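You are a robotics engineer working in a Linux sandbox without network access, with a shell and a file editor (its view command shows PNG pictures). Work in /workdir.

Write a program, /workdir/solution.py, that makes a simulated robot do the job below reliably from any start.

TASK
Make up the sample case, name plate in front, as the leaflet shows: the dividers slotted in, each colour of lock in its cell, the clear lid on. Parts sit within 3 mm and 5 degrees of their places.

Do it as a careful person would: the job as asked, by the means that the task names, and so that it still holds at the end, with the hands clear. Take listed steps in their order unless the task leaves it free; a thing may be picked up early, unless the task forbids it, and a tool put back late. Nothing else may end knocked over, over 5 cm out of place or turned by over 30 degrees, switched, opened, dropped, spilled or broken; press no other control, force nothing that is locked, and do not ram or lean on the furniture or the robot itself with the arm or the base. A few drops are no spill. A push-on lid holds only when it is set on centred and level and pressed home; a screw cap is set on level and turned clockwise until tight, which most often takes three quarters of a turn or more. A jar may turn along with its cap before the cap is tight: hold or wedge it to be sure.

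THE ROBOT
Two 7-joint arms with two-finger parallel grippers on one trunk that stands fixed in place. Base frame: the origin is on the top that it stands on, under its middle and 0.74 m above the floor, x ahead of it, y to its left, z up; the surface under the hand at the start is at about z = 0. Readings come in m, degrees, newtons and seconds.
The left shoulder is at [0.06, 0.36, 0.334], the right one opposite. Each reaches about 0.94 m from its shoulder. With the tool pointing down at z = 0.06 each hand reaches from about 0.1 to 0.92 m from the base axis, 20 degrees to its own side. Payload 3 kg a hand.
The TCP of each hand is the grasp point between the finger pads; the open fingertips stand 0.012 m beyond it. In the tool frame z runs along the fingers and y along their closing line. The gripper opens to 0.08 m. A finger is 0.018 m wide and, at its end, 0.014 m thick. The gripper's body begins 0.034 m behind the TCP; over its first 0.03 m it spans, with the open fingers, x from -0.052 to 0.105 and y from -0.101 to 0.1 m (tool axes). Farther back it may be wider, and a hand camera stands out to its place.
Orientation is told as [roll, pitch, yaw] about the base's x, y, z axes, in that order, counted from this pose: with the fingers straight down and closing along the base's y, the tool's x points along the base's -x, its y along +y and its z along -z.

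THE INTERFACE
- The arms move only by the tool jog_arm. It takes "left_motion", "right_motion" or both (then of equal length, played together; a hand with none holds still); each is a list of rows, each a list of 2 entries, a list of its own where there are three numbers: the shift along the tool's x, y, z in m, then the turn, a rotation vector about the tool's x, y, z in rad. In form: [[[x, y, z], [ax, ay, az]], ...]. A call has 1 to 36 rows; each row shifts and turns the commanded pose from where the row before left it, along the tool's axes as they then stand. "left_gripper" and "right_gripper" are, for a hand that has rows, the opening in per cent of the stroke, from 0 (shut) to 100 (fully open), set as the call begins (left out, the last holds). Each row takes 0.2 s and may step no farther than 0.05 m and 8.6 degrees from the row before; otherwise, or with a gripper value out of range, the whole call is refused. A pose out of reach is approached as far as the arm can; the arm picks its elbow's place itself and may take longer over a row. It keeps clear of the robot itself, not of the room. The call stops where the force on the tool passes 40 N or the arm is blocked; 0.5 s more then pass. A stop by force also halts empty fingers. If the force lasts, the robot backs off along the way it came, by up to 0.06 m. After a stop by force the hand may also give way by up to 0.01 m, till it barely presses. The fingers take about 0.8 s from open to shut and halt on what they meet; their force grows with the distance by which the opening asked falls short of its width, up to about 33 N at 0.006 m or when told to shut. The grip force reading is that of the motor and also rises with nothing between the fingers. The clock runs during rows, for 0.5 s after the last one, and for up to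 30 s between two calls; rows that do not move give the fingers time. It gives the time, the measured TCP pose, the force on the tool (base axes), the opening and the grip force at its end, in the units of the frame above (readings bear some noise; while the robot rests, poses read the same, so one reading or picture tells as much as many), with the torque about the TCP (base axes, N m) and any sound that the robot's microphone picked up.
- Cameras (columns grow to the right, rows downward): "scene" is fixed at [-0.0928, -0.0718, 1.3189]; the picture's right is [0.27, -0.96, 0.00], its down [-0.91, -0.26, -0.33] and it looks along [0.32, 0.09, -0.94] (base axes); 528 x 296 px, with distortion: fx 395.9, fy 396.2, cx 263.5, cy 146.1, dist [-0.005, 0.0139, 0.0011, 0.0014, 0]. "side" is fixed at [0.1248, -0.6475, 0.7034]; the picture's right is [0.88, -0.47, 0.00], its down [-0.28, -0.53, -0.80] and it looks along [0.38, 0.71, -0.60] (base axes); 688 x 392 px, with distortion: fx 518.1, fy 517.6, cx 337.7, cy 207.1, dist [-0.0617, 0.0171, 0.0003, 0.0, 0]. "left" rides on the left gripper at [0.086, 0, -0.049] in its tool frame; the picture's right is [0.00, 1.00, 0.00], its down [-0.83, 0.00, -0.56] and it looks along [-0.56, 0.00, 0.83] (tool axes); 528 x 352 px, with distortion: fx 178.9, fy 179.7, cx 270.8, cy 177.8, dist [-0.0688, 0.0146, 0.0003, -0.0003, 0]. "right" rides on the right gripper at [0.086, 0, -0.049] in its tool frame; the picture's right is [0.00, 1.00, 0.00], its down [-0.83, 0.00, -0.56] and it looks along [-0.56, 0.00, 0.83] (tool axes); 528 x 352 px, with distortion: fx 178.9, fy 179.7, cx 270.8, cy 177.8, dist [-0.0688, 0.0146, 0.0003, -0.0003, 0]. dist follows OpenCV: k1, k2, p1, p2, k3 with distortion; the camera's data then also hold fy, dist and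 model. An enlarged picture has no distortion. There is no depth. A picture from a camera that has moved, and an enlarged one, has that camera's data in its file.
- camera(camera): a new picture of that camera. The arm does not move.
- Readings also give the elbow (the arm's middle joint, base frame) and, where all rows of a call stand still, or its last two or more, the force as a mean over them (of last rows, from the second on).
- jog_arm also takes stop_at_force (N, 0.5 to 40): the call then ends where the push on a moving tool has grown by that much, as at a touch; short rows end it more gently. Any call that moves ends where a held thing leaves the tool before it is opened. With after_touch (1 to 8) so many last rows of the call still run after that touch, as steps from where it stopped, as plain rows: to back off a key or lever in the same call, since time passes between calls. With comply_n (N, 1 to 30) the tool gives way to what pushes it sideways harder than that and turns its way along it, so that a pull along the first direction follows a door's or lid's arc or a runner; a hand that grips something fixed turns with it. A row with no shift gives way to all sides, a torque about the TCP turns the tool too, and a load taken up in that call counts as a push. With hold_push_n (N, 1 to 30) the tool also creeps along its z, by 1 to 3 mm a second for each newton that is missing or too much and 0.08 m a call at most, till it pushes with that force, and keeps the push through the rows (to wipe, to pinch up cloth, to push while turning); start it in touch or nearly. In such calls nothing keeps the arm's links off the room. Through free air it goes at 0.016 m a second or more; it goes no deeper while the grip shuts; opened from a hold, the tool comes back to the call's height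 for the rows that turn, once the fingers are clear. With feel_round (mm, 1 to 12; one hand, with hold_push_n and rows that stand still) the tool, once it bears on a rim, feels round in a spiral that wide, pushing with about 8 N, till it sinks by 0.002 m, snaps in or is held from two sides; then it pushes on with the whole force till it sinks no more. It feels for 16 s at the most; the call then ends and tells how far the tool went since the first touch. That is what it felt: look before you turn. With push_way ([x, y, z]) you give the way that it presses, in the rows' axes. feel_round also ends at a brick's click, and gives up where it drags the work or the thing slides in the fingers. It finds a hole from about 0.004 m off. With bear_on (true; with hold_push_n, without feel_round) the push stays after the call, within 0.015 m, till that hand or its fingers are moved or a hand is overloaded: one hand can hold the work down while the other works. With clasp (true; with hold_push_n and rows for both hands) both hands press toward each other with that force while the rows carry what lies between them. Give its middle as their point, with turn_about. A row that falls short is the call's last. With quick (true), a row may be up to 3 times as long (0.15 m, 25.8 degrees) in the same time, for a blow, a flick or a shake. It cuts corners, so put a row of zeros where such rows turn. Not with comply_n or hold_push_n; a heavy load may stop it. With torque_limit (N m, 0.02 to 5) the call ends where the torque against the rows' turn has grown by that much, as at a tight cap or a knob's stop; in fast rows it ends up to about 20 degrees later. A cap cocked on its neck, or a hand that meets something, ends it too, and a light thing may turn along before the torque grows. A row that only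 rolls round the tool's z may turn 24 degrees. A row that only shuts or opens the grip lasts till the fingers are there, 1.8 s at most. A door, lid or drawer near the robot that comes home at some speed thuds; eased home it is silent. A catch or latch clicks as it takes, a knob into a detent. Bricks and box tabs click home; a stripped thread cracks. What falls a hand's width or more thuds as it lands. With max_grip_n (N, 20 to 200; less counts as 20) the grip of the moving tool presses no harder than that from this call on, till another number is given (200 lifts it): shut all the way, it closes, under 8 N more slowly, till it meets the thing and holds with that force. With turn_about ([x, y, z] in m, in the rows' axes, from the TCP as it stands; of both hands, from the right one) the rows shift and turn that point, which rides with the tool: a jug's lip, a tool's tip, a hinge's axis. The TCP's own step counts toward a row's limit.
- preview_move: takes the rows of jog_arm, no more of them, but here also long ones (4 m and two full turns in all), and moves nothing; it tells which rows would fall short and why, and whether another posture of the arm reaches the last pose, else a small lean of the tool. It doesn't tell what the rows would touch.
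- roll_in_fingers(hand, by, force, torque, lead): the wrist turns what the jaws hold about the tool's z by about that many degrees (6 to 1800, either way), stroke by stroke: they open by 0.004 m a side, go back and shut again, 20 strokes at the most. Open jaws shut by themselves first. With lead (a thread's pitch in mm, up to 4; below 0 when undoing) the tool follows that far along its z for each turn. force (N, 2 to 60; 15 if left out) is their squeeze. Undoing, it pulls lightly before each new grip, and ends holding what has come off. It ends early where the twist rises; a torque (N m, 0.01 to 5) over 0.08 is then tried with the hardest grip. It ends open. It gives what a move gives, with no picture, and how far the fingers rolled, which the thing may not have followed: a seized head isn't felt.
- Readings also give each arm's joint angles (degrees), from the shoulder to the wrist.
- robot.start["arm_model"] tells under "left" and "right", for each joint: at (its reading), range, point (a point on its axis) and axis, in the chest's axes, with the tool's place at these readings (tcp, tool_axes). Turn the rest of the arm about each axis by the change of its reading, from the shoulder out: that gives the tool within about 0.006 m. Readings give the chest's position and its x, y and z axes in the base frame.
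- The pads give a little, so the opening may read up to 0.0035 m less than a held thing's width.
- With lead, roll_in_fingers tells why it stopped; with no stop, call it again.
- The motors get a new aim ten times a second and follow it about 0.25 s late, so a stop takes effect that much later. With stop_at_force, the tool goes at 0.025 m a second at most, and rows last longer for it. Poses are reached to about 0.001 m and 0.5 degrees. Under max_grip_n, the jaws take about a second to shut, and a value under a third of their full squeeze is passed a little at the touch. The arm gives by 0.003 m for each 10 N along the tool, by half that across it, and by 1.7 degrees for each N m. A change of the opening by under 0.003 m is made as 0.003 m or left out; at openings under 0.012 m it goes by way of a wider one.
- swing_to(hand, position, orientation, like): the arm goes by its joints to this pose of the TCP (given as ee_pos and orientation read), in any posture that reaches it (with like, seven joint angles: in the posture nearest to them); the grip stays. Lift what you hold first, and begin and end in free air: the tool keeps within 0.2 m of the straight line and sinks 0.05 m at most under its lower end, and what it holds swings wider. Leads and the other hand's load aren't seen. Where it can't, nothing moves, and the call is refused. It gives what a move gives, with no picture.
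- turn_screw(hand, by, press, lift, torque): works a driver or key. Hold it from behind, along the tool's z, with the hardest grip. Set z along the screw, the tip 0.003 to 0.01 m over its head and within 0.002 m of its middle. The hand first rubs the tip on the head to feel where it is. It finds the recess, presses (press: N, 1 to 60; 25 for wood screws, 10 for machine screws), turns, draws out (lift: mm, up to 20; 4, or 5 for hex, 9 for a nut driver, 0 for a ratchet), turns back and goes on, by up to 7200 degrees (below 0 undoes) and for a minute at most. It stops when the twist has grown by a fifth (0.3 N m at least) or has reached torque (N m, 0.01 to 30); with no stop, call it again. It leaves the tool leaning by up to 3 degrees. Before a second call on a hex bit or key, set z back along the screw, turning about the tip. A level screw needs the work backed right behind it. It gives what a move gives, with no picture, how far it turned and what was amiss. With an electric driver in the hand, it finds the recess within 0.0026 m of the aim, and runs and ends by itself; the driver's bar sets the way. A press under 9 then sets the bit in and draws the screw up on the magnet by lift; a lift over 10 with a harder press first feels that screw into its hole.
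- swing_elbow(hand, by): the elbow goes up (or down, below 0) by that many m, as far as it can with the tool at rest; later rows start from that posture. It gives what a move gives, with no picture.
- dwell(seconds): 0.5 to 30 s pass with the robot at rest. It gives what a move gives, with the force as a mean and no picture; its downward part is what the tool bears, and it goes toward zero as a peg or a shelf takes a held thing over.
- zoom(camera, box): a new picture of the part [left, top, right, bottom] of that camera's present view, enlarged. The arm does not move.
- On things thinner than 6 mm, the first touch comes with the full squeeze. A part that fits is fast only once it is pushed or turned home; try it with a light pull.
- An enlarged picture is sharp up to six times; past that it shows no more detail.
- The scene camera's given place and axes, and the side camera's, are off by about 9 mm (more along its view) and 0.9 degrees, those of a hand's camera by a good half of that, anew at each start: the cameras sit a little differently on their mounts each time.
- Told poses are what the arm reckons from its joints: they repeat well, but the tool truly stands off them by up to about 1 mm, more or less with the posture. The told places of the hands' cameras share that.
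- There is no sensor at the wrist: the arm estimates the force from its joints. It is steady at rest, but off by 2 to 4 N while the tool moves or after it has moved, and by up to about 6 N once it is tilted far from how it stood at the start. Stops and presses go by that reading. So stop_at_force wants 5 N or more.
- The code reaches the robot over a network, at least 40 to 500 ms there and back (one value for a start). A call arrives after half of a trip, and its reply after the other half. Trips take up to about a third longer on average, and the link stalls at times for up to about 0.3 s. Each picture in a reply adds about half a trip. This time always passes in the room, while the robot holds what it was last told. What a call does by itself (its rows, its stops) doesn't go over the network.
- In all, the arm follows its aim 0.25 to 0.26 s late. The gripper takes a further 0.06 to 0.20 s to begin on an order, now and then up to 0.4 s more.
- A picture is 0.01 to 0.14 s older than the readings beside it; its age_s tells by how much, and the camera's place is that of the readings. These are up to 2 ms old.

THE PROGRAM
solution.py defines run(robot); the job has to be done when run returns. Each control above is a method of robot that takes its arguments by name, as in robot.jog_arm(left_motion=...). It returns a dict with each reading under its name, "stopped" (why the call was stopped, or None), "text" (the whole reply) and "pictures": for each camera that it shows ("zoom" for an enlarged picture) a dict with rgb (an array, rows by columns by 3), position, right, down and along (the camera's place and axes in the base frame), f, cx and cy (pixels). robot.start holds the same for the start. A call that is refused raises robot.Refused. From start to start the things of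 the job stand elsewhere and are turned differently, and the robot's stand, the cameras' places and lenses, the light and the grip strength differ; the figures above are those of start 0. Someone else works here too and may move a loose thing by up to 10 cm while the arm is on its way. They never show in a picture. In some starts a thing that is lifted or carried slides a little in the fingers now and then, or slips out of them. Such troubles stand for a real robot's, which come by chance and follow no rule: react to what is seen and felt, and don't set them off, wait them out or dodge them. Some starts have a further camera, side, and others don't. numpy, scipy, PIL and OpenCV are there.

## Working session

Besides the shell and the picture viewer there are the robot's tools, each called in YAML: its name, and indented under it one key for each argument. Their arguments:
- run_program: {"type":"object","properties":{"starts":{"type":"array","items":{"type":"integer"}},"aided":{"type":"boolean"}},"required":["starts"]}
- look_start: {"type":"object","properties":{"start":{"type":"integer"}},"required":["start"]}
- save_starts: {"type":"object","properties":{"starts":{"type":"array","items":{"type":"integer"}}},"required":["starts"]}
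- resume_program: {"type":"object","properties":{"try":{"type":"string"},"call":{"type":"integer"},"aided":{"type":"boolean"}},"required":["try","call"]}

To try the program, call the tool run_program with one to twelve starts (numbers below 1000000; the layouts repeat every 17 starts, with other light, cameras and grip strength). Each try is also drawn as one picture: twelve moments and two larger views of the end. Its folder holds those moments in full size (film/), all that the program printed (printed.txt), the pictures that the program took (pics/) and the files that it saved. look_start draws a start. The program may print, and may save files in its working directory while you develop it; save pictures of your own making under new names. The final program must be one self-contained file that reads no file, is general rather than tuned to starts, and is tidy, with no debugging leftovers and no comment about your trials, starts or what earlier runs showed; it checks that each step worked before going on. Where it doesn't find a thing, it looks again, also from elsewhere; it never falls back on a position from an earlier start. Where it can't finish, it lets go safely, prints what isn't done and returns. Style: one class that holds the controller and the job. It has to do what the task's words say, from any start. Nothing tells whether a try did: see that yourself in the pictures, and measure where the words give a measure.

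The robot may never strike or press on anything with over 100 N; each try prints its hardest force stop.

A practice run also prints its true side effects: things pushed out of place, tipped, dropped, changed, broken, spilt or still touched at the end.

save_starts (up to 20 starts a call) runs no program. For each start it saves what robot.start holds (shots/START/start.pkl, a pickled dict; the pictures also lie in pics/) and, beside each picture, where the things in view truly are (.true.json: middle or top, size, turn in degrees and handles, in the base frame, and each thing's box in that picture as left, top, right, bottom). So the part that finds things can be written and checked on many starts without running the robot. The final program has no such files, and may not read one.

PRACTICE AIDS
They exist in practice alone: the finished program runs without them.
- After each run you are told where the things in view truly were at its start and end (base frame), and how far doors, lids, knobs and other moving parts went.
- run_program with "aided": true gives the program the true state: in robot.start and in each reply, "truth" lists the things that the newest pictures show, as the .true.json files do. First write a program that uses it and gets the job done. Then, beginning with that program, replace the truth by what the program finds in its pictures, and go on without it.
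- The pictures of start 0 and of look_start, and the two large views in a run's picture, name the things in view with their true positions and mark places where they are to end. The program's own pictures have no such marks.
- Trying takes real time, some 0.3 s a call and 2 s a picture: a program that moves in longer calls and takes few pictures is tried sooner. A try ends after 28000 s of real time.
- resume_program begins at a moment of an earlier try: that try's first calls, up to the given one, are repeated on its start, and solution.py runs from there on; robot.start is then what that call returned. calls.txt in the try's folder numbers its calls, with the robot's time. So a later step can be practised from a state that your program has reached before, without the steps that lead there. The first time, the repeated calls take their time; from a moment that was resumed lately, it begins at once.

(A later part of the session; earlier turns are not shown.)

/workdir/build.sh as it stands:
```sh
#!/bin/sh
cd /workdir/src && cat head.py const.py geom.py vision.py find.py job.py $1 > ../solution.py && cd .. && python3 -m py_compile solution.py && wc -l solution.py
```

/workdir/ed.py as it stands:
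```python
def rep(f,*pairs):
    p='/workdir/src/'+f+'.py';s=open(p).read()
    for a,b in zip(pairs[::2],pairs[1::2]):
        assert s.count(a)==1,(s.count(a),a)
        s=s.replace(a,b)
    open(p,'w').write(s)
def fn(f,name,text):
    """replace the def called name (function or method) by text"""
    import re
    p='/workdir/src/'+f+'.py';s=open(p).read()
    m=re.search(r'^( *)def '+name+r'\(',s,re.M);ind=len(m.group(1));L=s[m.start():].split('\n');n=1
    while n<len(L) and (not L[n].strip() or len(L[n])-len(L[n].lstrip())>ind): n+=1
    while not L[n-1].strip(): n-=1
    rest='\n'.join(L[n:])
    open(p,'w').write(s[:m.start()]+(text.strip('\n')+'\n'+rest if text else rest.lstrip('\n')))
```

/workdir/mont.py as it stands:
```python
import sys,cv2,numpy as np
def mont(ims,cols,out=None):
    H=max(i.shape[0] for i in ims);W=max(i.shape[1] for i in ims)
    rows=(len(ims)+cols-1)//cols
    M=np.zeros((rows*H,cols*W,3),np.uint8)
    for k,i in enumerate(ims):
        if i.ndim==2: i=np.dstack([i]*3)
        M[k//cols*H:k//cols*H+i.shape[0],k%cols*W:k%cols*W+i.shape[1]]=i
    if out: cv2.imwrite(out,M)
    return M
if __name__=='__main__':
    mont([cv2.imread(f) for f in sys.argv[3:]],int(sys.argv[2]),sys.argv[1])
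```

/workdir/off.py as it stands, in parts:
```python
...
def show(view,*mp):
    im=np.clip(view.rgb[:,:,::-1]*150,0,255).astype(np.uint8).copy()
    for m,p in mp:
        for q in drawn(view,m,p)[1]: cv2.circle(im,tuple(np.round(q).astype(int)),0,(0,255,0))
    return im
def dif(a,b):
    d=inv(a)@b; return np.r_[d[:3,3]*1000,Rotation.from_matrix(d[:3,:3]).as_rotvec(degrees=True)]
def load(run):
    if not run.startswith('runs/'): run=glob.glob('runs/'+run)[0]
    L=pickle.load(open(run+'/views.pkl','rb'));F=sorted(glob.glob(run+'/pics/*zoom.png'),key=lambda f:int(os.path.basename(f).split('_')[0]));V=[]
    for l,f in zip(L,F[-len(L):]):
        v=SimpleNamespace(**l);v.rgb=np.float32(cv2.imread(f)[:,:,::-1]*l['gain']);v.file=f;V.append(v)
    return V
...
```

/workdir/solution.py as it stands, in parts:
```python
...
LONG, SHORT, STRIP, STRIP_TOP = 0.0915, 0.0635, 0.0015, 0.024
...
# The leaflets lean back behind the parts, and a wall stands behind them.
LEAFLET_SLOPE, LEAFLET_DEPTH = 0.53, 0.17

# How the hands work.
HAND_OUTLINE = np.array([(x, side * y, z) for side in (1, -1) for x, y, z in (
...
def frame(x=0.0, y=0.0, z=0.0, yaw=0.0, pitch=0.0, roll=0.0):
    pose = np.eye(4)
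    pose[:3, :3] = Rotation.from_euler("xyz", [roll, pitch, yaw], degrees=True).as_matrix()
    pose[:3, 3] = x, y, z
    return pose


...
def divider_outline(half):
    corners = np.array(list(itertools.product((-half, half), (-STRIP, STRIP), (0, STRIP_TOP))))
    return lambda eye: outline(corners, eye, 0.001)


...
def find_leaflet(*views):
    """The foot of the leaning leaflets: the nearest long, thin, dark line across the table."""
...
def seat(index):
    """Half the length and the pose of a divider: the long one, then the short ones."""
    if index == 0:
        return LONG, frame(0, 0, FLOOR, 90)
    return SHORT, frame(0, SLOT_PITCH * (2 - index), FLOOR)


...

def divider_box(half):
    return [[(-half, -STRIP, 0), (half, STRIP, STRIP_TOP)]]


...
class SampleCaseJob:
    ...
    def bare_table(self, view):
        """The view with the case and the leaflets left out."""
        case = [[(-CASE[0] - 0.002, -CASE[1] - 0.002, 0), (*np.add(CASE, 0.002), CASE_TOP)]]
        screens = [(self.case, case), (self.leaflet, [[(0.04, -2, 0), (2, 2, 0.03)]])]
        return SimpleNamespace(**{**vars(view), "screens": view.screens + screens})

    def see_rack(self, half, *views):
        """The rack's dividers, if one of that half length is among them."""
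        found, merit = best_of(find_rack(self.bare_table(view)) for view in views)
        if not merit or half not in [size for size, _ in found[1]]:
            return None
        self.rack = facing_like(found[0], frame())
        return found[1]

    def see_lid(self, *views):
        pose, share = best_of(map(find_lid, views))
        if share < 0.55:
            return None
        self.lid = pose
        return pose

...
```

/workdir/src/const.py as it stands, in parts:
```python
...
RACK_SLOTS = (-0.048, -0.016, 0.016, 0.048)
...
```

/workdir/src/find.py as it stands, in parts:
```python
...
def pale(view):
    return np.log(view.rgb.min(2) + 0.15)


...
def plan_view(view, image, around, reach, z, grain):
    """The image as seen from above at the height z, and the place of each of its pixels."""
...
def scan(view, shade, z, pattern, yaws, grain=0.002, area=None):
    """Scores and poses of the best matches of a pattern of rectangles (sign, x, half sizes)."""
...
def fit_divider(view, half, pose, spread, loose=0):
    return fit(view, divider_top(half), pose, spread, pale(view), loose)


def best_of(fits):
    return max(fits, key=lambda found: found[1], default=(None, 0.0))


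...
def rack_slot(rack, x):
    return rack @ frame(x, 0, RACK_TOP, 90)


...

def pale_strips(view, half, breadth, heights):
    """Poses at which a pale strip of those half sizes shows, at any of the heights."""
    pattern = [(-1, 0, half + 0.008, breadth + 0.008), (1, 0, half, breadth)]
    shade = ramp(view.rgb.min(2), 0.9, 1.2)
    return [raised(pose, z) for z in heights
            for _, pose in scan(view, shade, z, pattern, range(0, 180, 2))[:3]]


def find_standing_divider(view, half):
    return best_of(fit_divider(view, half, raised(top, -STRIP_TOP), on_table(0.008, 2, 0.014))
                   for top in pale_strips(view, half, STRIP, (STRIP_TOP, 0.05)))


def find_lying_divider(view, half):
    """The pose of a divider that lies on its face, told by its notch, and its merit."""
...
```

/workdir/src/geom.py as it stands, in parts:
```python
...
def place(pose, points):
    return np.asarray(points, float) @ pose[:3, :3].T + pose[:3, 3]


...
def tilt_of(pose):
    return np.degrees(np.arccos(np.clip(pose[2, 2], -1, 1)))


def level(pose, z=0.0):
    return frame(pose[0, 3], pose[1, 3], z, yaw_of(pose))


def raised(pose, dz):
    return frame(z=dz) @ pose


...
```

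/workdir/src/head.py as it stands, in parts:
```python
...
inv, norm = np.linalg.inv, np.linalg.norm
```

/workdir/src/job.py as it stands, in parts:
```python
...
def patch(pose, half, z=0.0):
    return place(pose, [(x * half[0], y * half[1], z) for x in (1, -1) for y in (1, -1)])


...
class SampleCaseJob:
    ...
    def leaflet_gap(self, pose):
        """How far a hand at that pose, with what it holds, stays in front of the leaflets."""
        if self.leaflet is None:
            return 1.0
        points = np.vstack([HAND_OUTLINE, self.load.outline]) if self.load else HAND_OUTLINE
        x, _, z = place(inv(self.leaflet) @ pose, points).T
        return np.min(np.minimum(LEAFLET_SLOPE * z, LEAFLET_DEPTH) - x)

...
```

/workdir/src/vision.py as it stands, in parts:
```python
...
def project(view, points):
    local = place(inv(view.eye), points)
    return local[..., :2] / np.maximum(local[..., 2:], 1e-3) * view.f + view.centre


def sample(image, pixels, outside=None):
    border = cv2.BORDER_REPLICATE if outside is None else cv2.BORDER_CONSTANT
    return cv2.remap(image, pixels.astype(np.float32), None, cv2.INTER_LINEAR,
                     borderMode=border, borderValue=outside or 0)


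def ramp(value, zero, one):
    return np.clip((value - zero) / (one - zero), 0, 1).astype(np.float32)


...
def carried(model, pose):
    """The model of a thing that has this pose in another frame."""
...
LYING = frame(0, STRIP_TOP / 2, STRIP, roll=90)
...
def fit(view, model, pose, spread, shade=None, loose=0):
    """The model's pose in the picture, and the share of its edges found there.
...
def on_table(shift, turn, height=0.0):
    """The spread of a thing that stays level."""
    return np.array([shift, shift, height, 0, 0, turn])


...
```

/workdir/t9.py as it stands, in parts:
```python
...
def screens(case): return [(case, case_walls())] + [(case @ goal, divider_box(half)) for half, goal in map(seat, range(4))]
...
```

```bash
cd /workdir && python3 - <<'E'
from ed import *
rep('job','''    def see_lid(self, *views):''','''    def see_stray(self, index, view):
        """The pose of a divider that is neither in the rack nor in its slots, or None."""
        half = seat(index)[0]
        view.screens.append((self.leaflet, BEHIND_LEAFLET))
        strip, merit = find_lying_divider(view, half)
        if merit > 0.72:
            return strip
        view.screens += [(self.case @ goal, divider_box(size, 0.006))
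                         for size, goal in map(seat, range(index))]
        view.screens.append((self.rack, [[(-0.06, -0.08, 0), (0.06, 0.08, 0.055)]]))
        strip, share = find_standing_divider(view, half)
        return strip if share > 0.93 else None

    def see_lid(self, *views):''',
'''(self.leaflet, [[(0.04, -2, 0), (2, 2, 0.03)]])]''','''(self.leaflet, BEHIND_LEAFLET)]''',
'''def divider_box(half):
    return [[(-half, -STRIP, 0), (half, STRIP, STRIP_TOP)]]''','''def divider_box(half, margin=0.0):
    return [[(-half - margin, -STRIP - margin, 0), np.add((half, STRIP, STRIP_TOP), margin)]]''')
rep('const','''LEAFLET_SLOPE, LEAFLET_DEPTH = 0.53, 0.17
''','''LEAFLET_SLOPE, LEAFLET_DEPTH = 0.53, 0.17
BEHIND_LEAFLET = [[(0.04, -2, 0), (2, 2, 0.03)]]
''')
E
./build.sh; cat > t44.py <<'E'
from off import *
import solution as S,sys
class J(S.SampleCaseJob):
    def __init__(s): pass
I=[]
for run in sorted(glob.glob('runs/031_*')):
    V=load(run);j=J();sv=[v for v in V if 'survey' in v.tag];j.leaflet=find_leaflet(*sv);j.case=sv[0].case;j.see_rack(LONG,*sv)
    tv=[v for v in V if 'top_view' in v.tag][-20]
    for v,idx in ((sv[0],0),(sv[1],0),(sv[0],1),(sv[1],1),(tv,4)):
        v=SimpleNamespace(**vars(v));v.screens=list(v.screens);j.case=v.case;t0=time.time()
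        p=j.see_stray(idx,v)
        if p is not None:
            print(run,idx,dif(frame(),p),round(time.time()-t0,1));I.append(show(v,(divider_outline(seat(idx)[0]),p)))
if I: mont(I[:9],3,'v/a.png')
E
timeout 570 python3 t44.py
```

```text
1555 solution.pyTraceback (most recent call last):
  File "/workdir/t44.py", line 7, in <module>
    V=load(run);j=J();sv=[v for v in V if 'survey' in v.tag];j.leaflet=find_leaflet(*sv);j.case=sv[0].case;j.see_rack(LONG,*sv)
                                                                                                           ~~~~~~~~~~^^^^^^^^^^
  File "/workdir/solution.py", line 1104, in see_rack
    found, merit = best_of(find_rack(self.bare_table(view)) for view in views)
                   ~~~~~~~^^^^^^^^^^^^^^^^^^^^^^^^^^^^^^^^^^^^^^^^^^^^^^^^^^^^
  File "/workdir/solution.py", line 580, in best_of
    return max(fits, key=lambda found: found[1], default=(None, 0.0))
  File "/workdir/solution.py", line 1104, in <genexpr>
    found, merit = best_of(find_rack(self.bare_table(view)) for view in views)
                           ~~~~~~~~~^^^^^^^^^^^^^^^^^^^^^^^
  File "/workdir/solution.py", line 605, in find_rack
    for _, rack in scan(view, wood(view), RACK_TOP, pattern, range(-90, 90, 3))[:3]:
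                   ~~~~^^^^^^^^^^^^^^^^^^^^^^^^^^^^^^^^^^^^^^^^^^^^^^^^^^^^^^^^
  File "/workdir/solution.py", line 504, in scan
    around, reach = area or view.area
                            ^^^^^^^^^
AttributeError: 'types.SimpleNamespace' object has no attribute 'area'
```

```bash
cd /workdir && sed -i "s/V=load(run);j=J();/V=load(run);[setattr(v,'area',(v.eye[:2,3],.3 if 'survey' in v.tag else .15)) for v in V];j=J();/" t44.py && timeout 570 python3 t44.py
```

```text
runs/031_start78 1 [540.96 282.78  33.31  -0.     0.    13.84] 9.3
runs/031_start78 4 [231.32 -88.74  12.14  -0.    -0.    77.22] 9.3
runs/031_start79 4 [284.73 -12.51  14.81   0.    -0.    91.42] 9.3
runs/031_start80 1 [662.33 -88.96  30.26  -0.    -0.    89.22] 9.5
runs/031_start80 1 [536.63 -60.12   5.53  -0.    -0.    89.36] 8.5
runs/031_start82 4 [255.13  88.7   14.2    0.    -0.    85.66] 10.6Traceback (most recent call last):
  File "/workdir/t44.py", line 8, in <module>
    tv=[v for v in V if 'top_view' in v.tag][-20]
       ~~~~~~~~~~~~~~~~~~~~~~~~~~~~~~~~~~~~~^^^^^
IndexError: list index out of range
```

View /workdir/v/a.png

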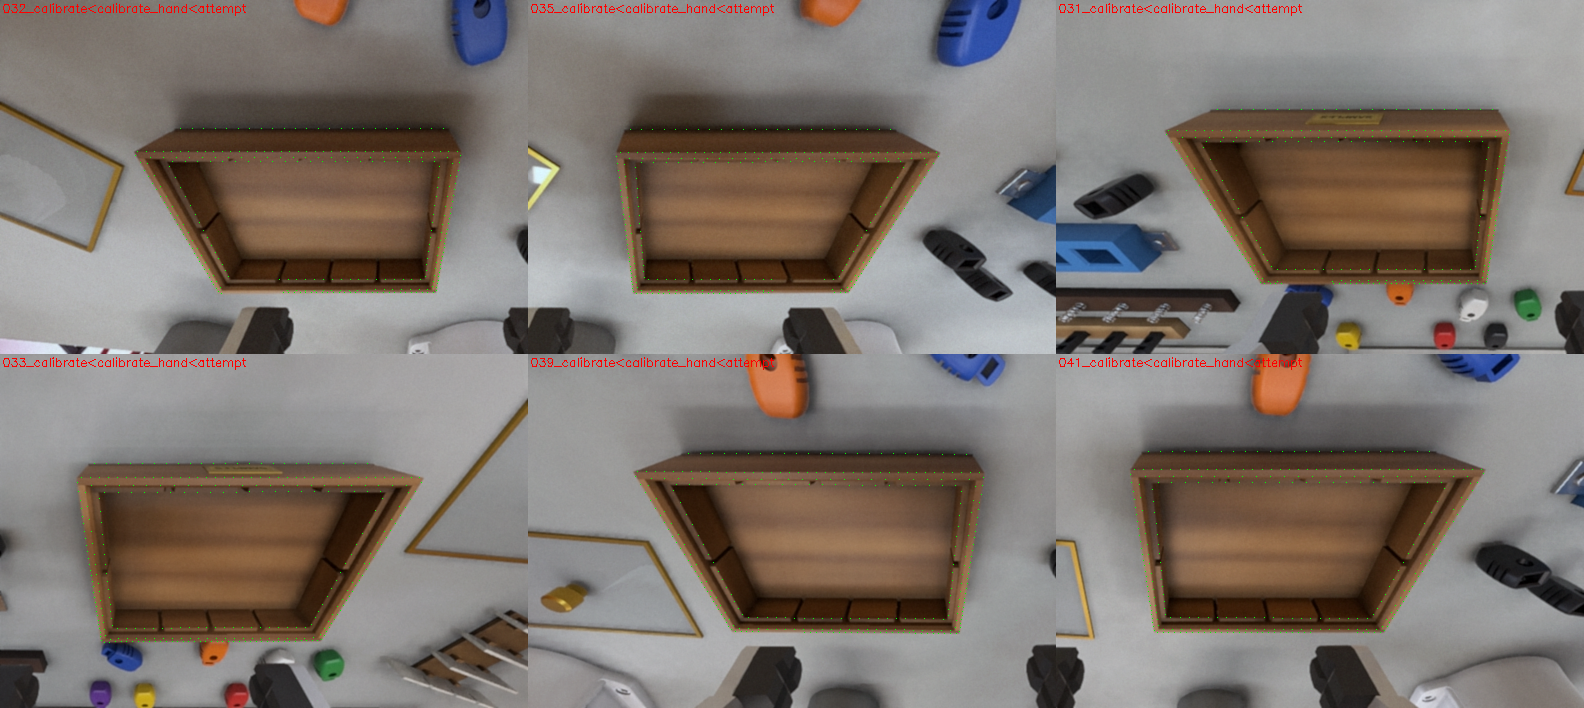

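```bash
cd /workdir && python3 - <<'E'
from ed import *
fn('find','find_standing_divider','''
def standing_dividers(view, half):
    """Poses and merits of what looks like a divider on its edge."""
    return [fit_divider(view, half, raised(top, -STRIP_TOP), on_table(0.008, 2, 0.014))
            for top in pale_strips(view, half, STRIP, (STRIP_TOP, 0.05), 8)]
''')
fn('find','pale_strips','''
def pale_strips(view, half, breadth, heights, count):
    """Poses at which a pale strip of those half sizes shows, at any of the heights."""
    pattern = [(-1, 0, half + 0.008, breadth + 0.008), (1, 0, half, breadth)]
    shade = ramp(view.rgb.min(2), 0.9, 1.2)
    return [raised(pose, z) for z in heights
            for _, pose in scan(view, shade, z, pattern, range(0, 180, 2))[:count]]
''')
fn('find','find_lying_divider','''
def lying_dividers(view, half):
    """Poses and merits of what looks like a divider on its face; its notch tells the way up."""
    model, shade, fits = carried(divider_outline(half), LYING), pale(view), []
    x, y = np.meshgrid(np.linspace(-0.008, 0.008, 33), np.linspace(0.003, 0.009, 7))
    notch = np.dstack([x, -y if half == LONG else y, 0 * x + 2 * STRIP])
    for guess in pale_strips(view, half, STRIP_TOP / 2, (0.003, 0.03), 3):
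        pose, share = best_of(fit(view, model, guess @ frame(pitch=pitch), on_table(0.012, 2, 0.014),
                                  shade, [0, 0, 0, 2, 6, 0]) for pitch in (0, 12, -12))
        for way in (pose, pose @ frame(yaw=180)):
            profile = sample(shade, project(view, place(way, notch))).mean(0)
            fits.append((way @ LYING, share * np.tanh((np.median(profile) - profile.min()) / 0.1)))
    return fits
''')
fn('job','see_stray','''
    def see_stray(self, index, view):
        """The pose of a divider that is neither in the rack nor in its slots, or None."""
        homes = [rack_slot(self.rack, x) for x in RACK_SLOTS]
        homes += [self.case @ seat(before)[1] for before in range(index)]

        def at_home(strip):
            return any(np.all(abs(patch(inv(home) @ strip, (0.05, 0))[:, :2]) < (0.11, 0.013))
                       for home in homes)

        for find, least in ((lying_dividers, 0.72), (standing_dividers, 0.93)):
            strip, merit = best_of(
                (strip, merit) for strip, merit in find(view, seat(index)[0])
                if self.leaflet_gap(level(strip)) > -0.01 and (lies(strip) or not at_home(strip)))
            if merit > least:
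                return strip
        return None
''')
rep('job','(self.leaflet, BEHIND_LEAFLET)]','(self.leaflet, [[(0.04, -2, 0), (2, 2, 0.03)]])]',
'''def divider_box(half, margin=0.0):
    return [[(-half - margin, -STRIP - margin, 0), np.add((half, STRIP, STRIP_TOP), margin)]]''','''def divider_box(half):
    return [[(-half, -STRIP, 0), (half, STRIP, STRIP_TOP)]]


def lies(strip):
    return tilt_of(strip) > 45''')
rep('const','BEHIND_LEAFLET = [[(0.04, -2, 0), (2, 2, 0.03)]]\n','')
E
./build.sh; sed -i "s/tv=\[v for v in V if 'top_view' in v.tag\]\[-20\]/tv=[v for v in V if 'top_view' in v.tag][-15]/; s/((sv\[0\],0),(sv\[1\],0),/((sv[1],0),/" t44.py; cp /dev/null v/a.png; timeout 570 python3 t44.py
```

```text
1563 solution.pyTraceback (most recent call last):
  File "/workdir/t44.py", line 11, in <module>
    p=j.see_stray(idx,v)
  File "/workdir/solution.py", line 1124, in see_stray
    strip, merit = best_of(
                   ~~~~~~~^
        (strip, merit) for strip, merit in find(view, seat(index)[0])
        ^^^^^^^^^^^^^^^^^^^^^^^^^^^^^^^^^^^^^^^^^^^^^^^^^^^^^^^^^^^^^
        if self.leaflet_gap(level(strip)) > -0.01 and (lies(strip) or not at_home(strip)))
        ^^^^^^^^^^^^^^^^^^^^^^^^^^^^^^^^^^^^^^^^^^^^^^^^^^^^^^^^^^^^^^^^^^^^^^^^^^^^^^^^^^
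  File "/workdir/solution.py", line 579, in best_of
    return max(fits, key=lambda found: found[1], default=(None, 0.0))
  File "/workdir/solution.py", line 1126, in <genexpr>
    if self.leaflet_gap(level(strip)) > -0.01 and (lies(strip) or not at_home(strip)))
       ~~~~~~~~~~~~~~~~^^^^^^^^^^^^^^
  File "/workdir/solution.py", line 858, in leaflet_gap
    points = np.vstack([HAND_OUTLINE, self.load.outline]) if self.load else HAND_OUTLINE
                                                             ^^^^^^^^^
AttributeError: 'J' object has no attribute 'load'
```

```bash
cd /workdir && python3 - <<'E'
from off import *
I=[]
for r in ('031_start78','031_start80','031_start82','031_start84','031_start86','028_start77'):
    V=load(r);v=V[0];v.screens=v.screens[:1]
    c=V[5].case
    ch=[plan_view(v,np.ascontiguousarray(v.rgb[...,k]),(.18,0),.28,0,.0012) for k in (2,1,0)]
    im=np.uint8(np.clip(np.dstack([x[0] for x in ch])*150,0,255))[::-1,::-1].copy()
    for x in (0,.06,.12): cv2.line(im,(0,int((.46-x)/.0012)),(30,int((.46-x)/.0012)),(0,0,255))
    I.append(im)
mont(I,3,'v/a.png')
E
```

```text
(no output)
```

View /workdir/v/a.png

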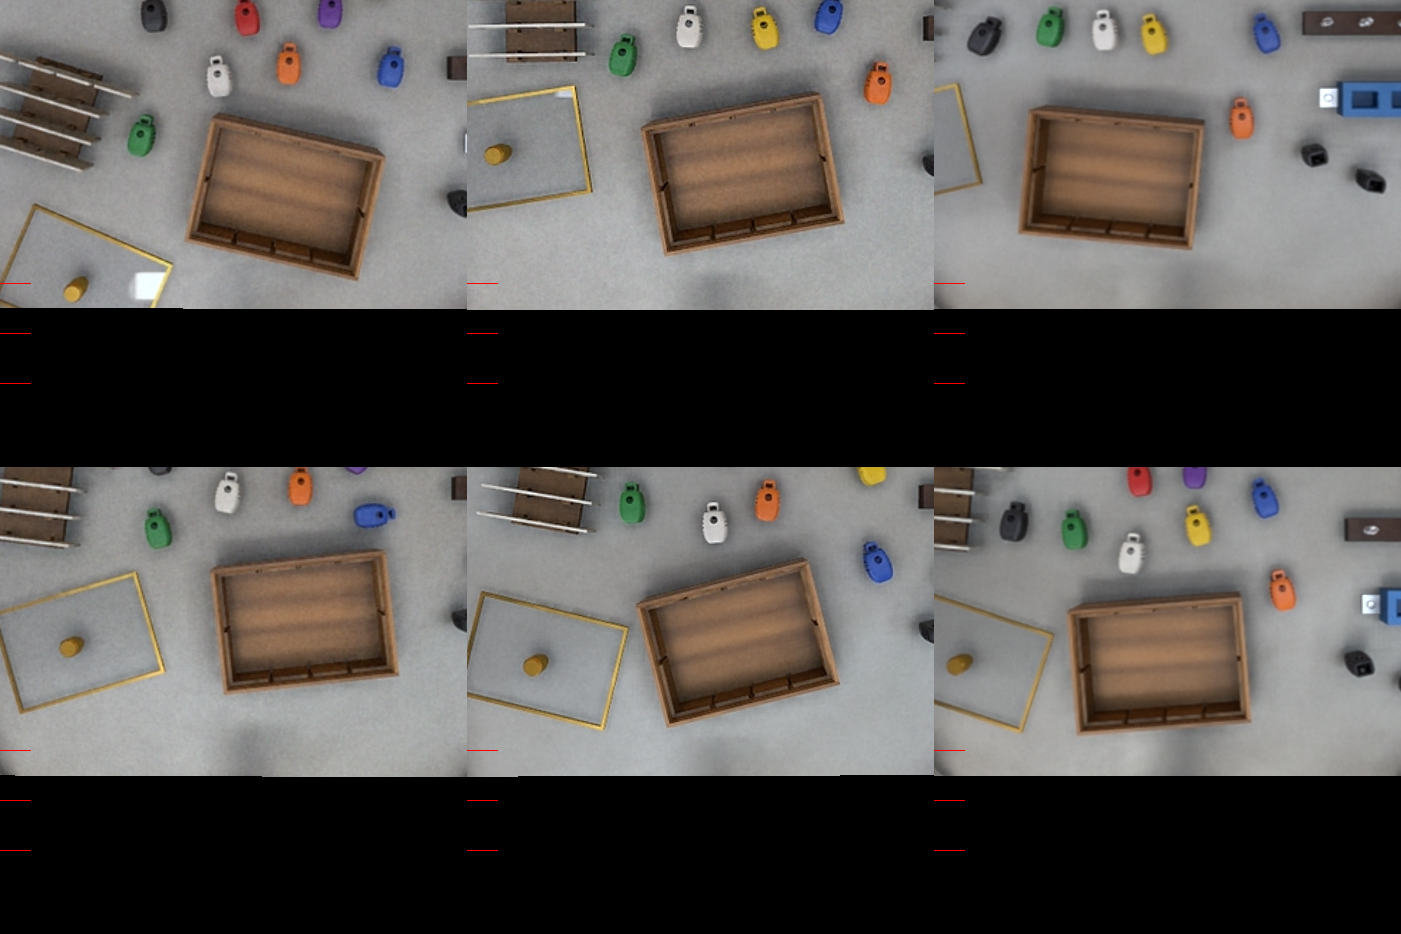

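```bash
cd /workdir; ls; wc -l src/*.py; cat build.sh; cat res.sh; cat ed.py
```

```text
__pycache__
base.py
build.sh
e1.py
e2.py
e3.py
e4.py
e5.py
e6.py
e7.py
e8.py
ed.py
exp1.py
fit0.py
fit1.py
fit2.py
good_035.py
keep.py
lg.sh
mont.py
off.py
pc.py
pics
res.sh
runs
shots
solution.py
src
start0
t1.py
t10.py
t11.py
t12.py
t13.py
t14.py
t15.py
t16.py
t17.py
t18.py
t19.py
t2.py
t3.py
t4.py
t40.py
t41.py
t42.py
t43.py
t44.py
t5.py
t6.py
t7.py
t8.py
t9.py
util.py
v
   40 src/const.py
   88 src/dev.py
   15 src/exp.py
   16 src/exp_drop.py
  234 src/find.py
   71 src/geom.py
   21 src/head.py
  868 src/job.py
  329 src/vision.py
 1682 total
#!/bin/sh
cd /workdir/src && cat head.py const.py geom.py vision.py find.py job.py $1 > ../solution.py && cd .. && python3 -m py_compile solution.py && wc -l solution.py
#!/bin/sh
# res.sh 'regex of steps' 'python set of parts already placed'
cd /workdir && ./build.sh dev.py && echo "_ONLY='$1'; _DONE=set(${2:-[]})" >> solution.py
def rep(f,*pairs):
    p='/workdir/src/'+f+'.py';s=open(p).read()
    for a,b in zip(pairs[::2],pairs[1::2]):
        assert s.count(a)==1,(s.count(a),a)
        s=s.replace(a,b)
    open(p,'w').write(s)
def fn(f,name,text):
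    """replace the def called name (function or method) by text"""
    import re
    p='/workdir/src/'+f+'.py';s=open(p).read()
    m=re.search(r'^( *)def '+name+r'\(',s,re.M);ind=len(m.group(1));L=s[m.start():].split('\n');n=1
    while n<len(L) and (not L[n].strip() or len(L[n])-len(L[n].lstrip())>ind): n+=1
    while not L[n-1].strip(): n-=1
    rest='\n'.join(L[n:])
    open(p,'w').write(s[:m.start()]+(text.strip('\n')+'\n'+rest if text else rest.lstrip('\n')))
```

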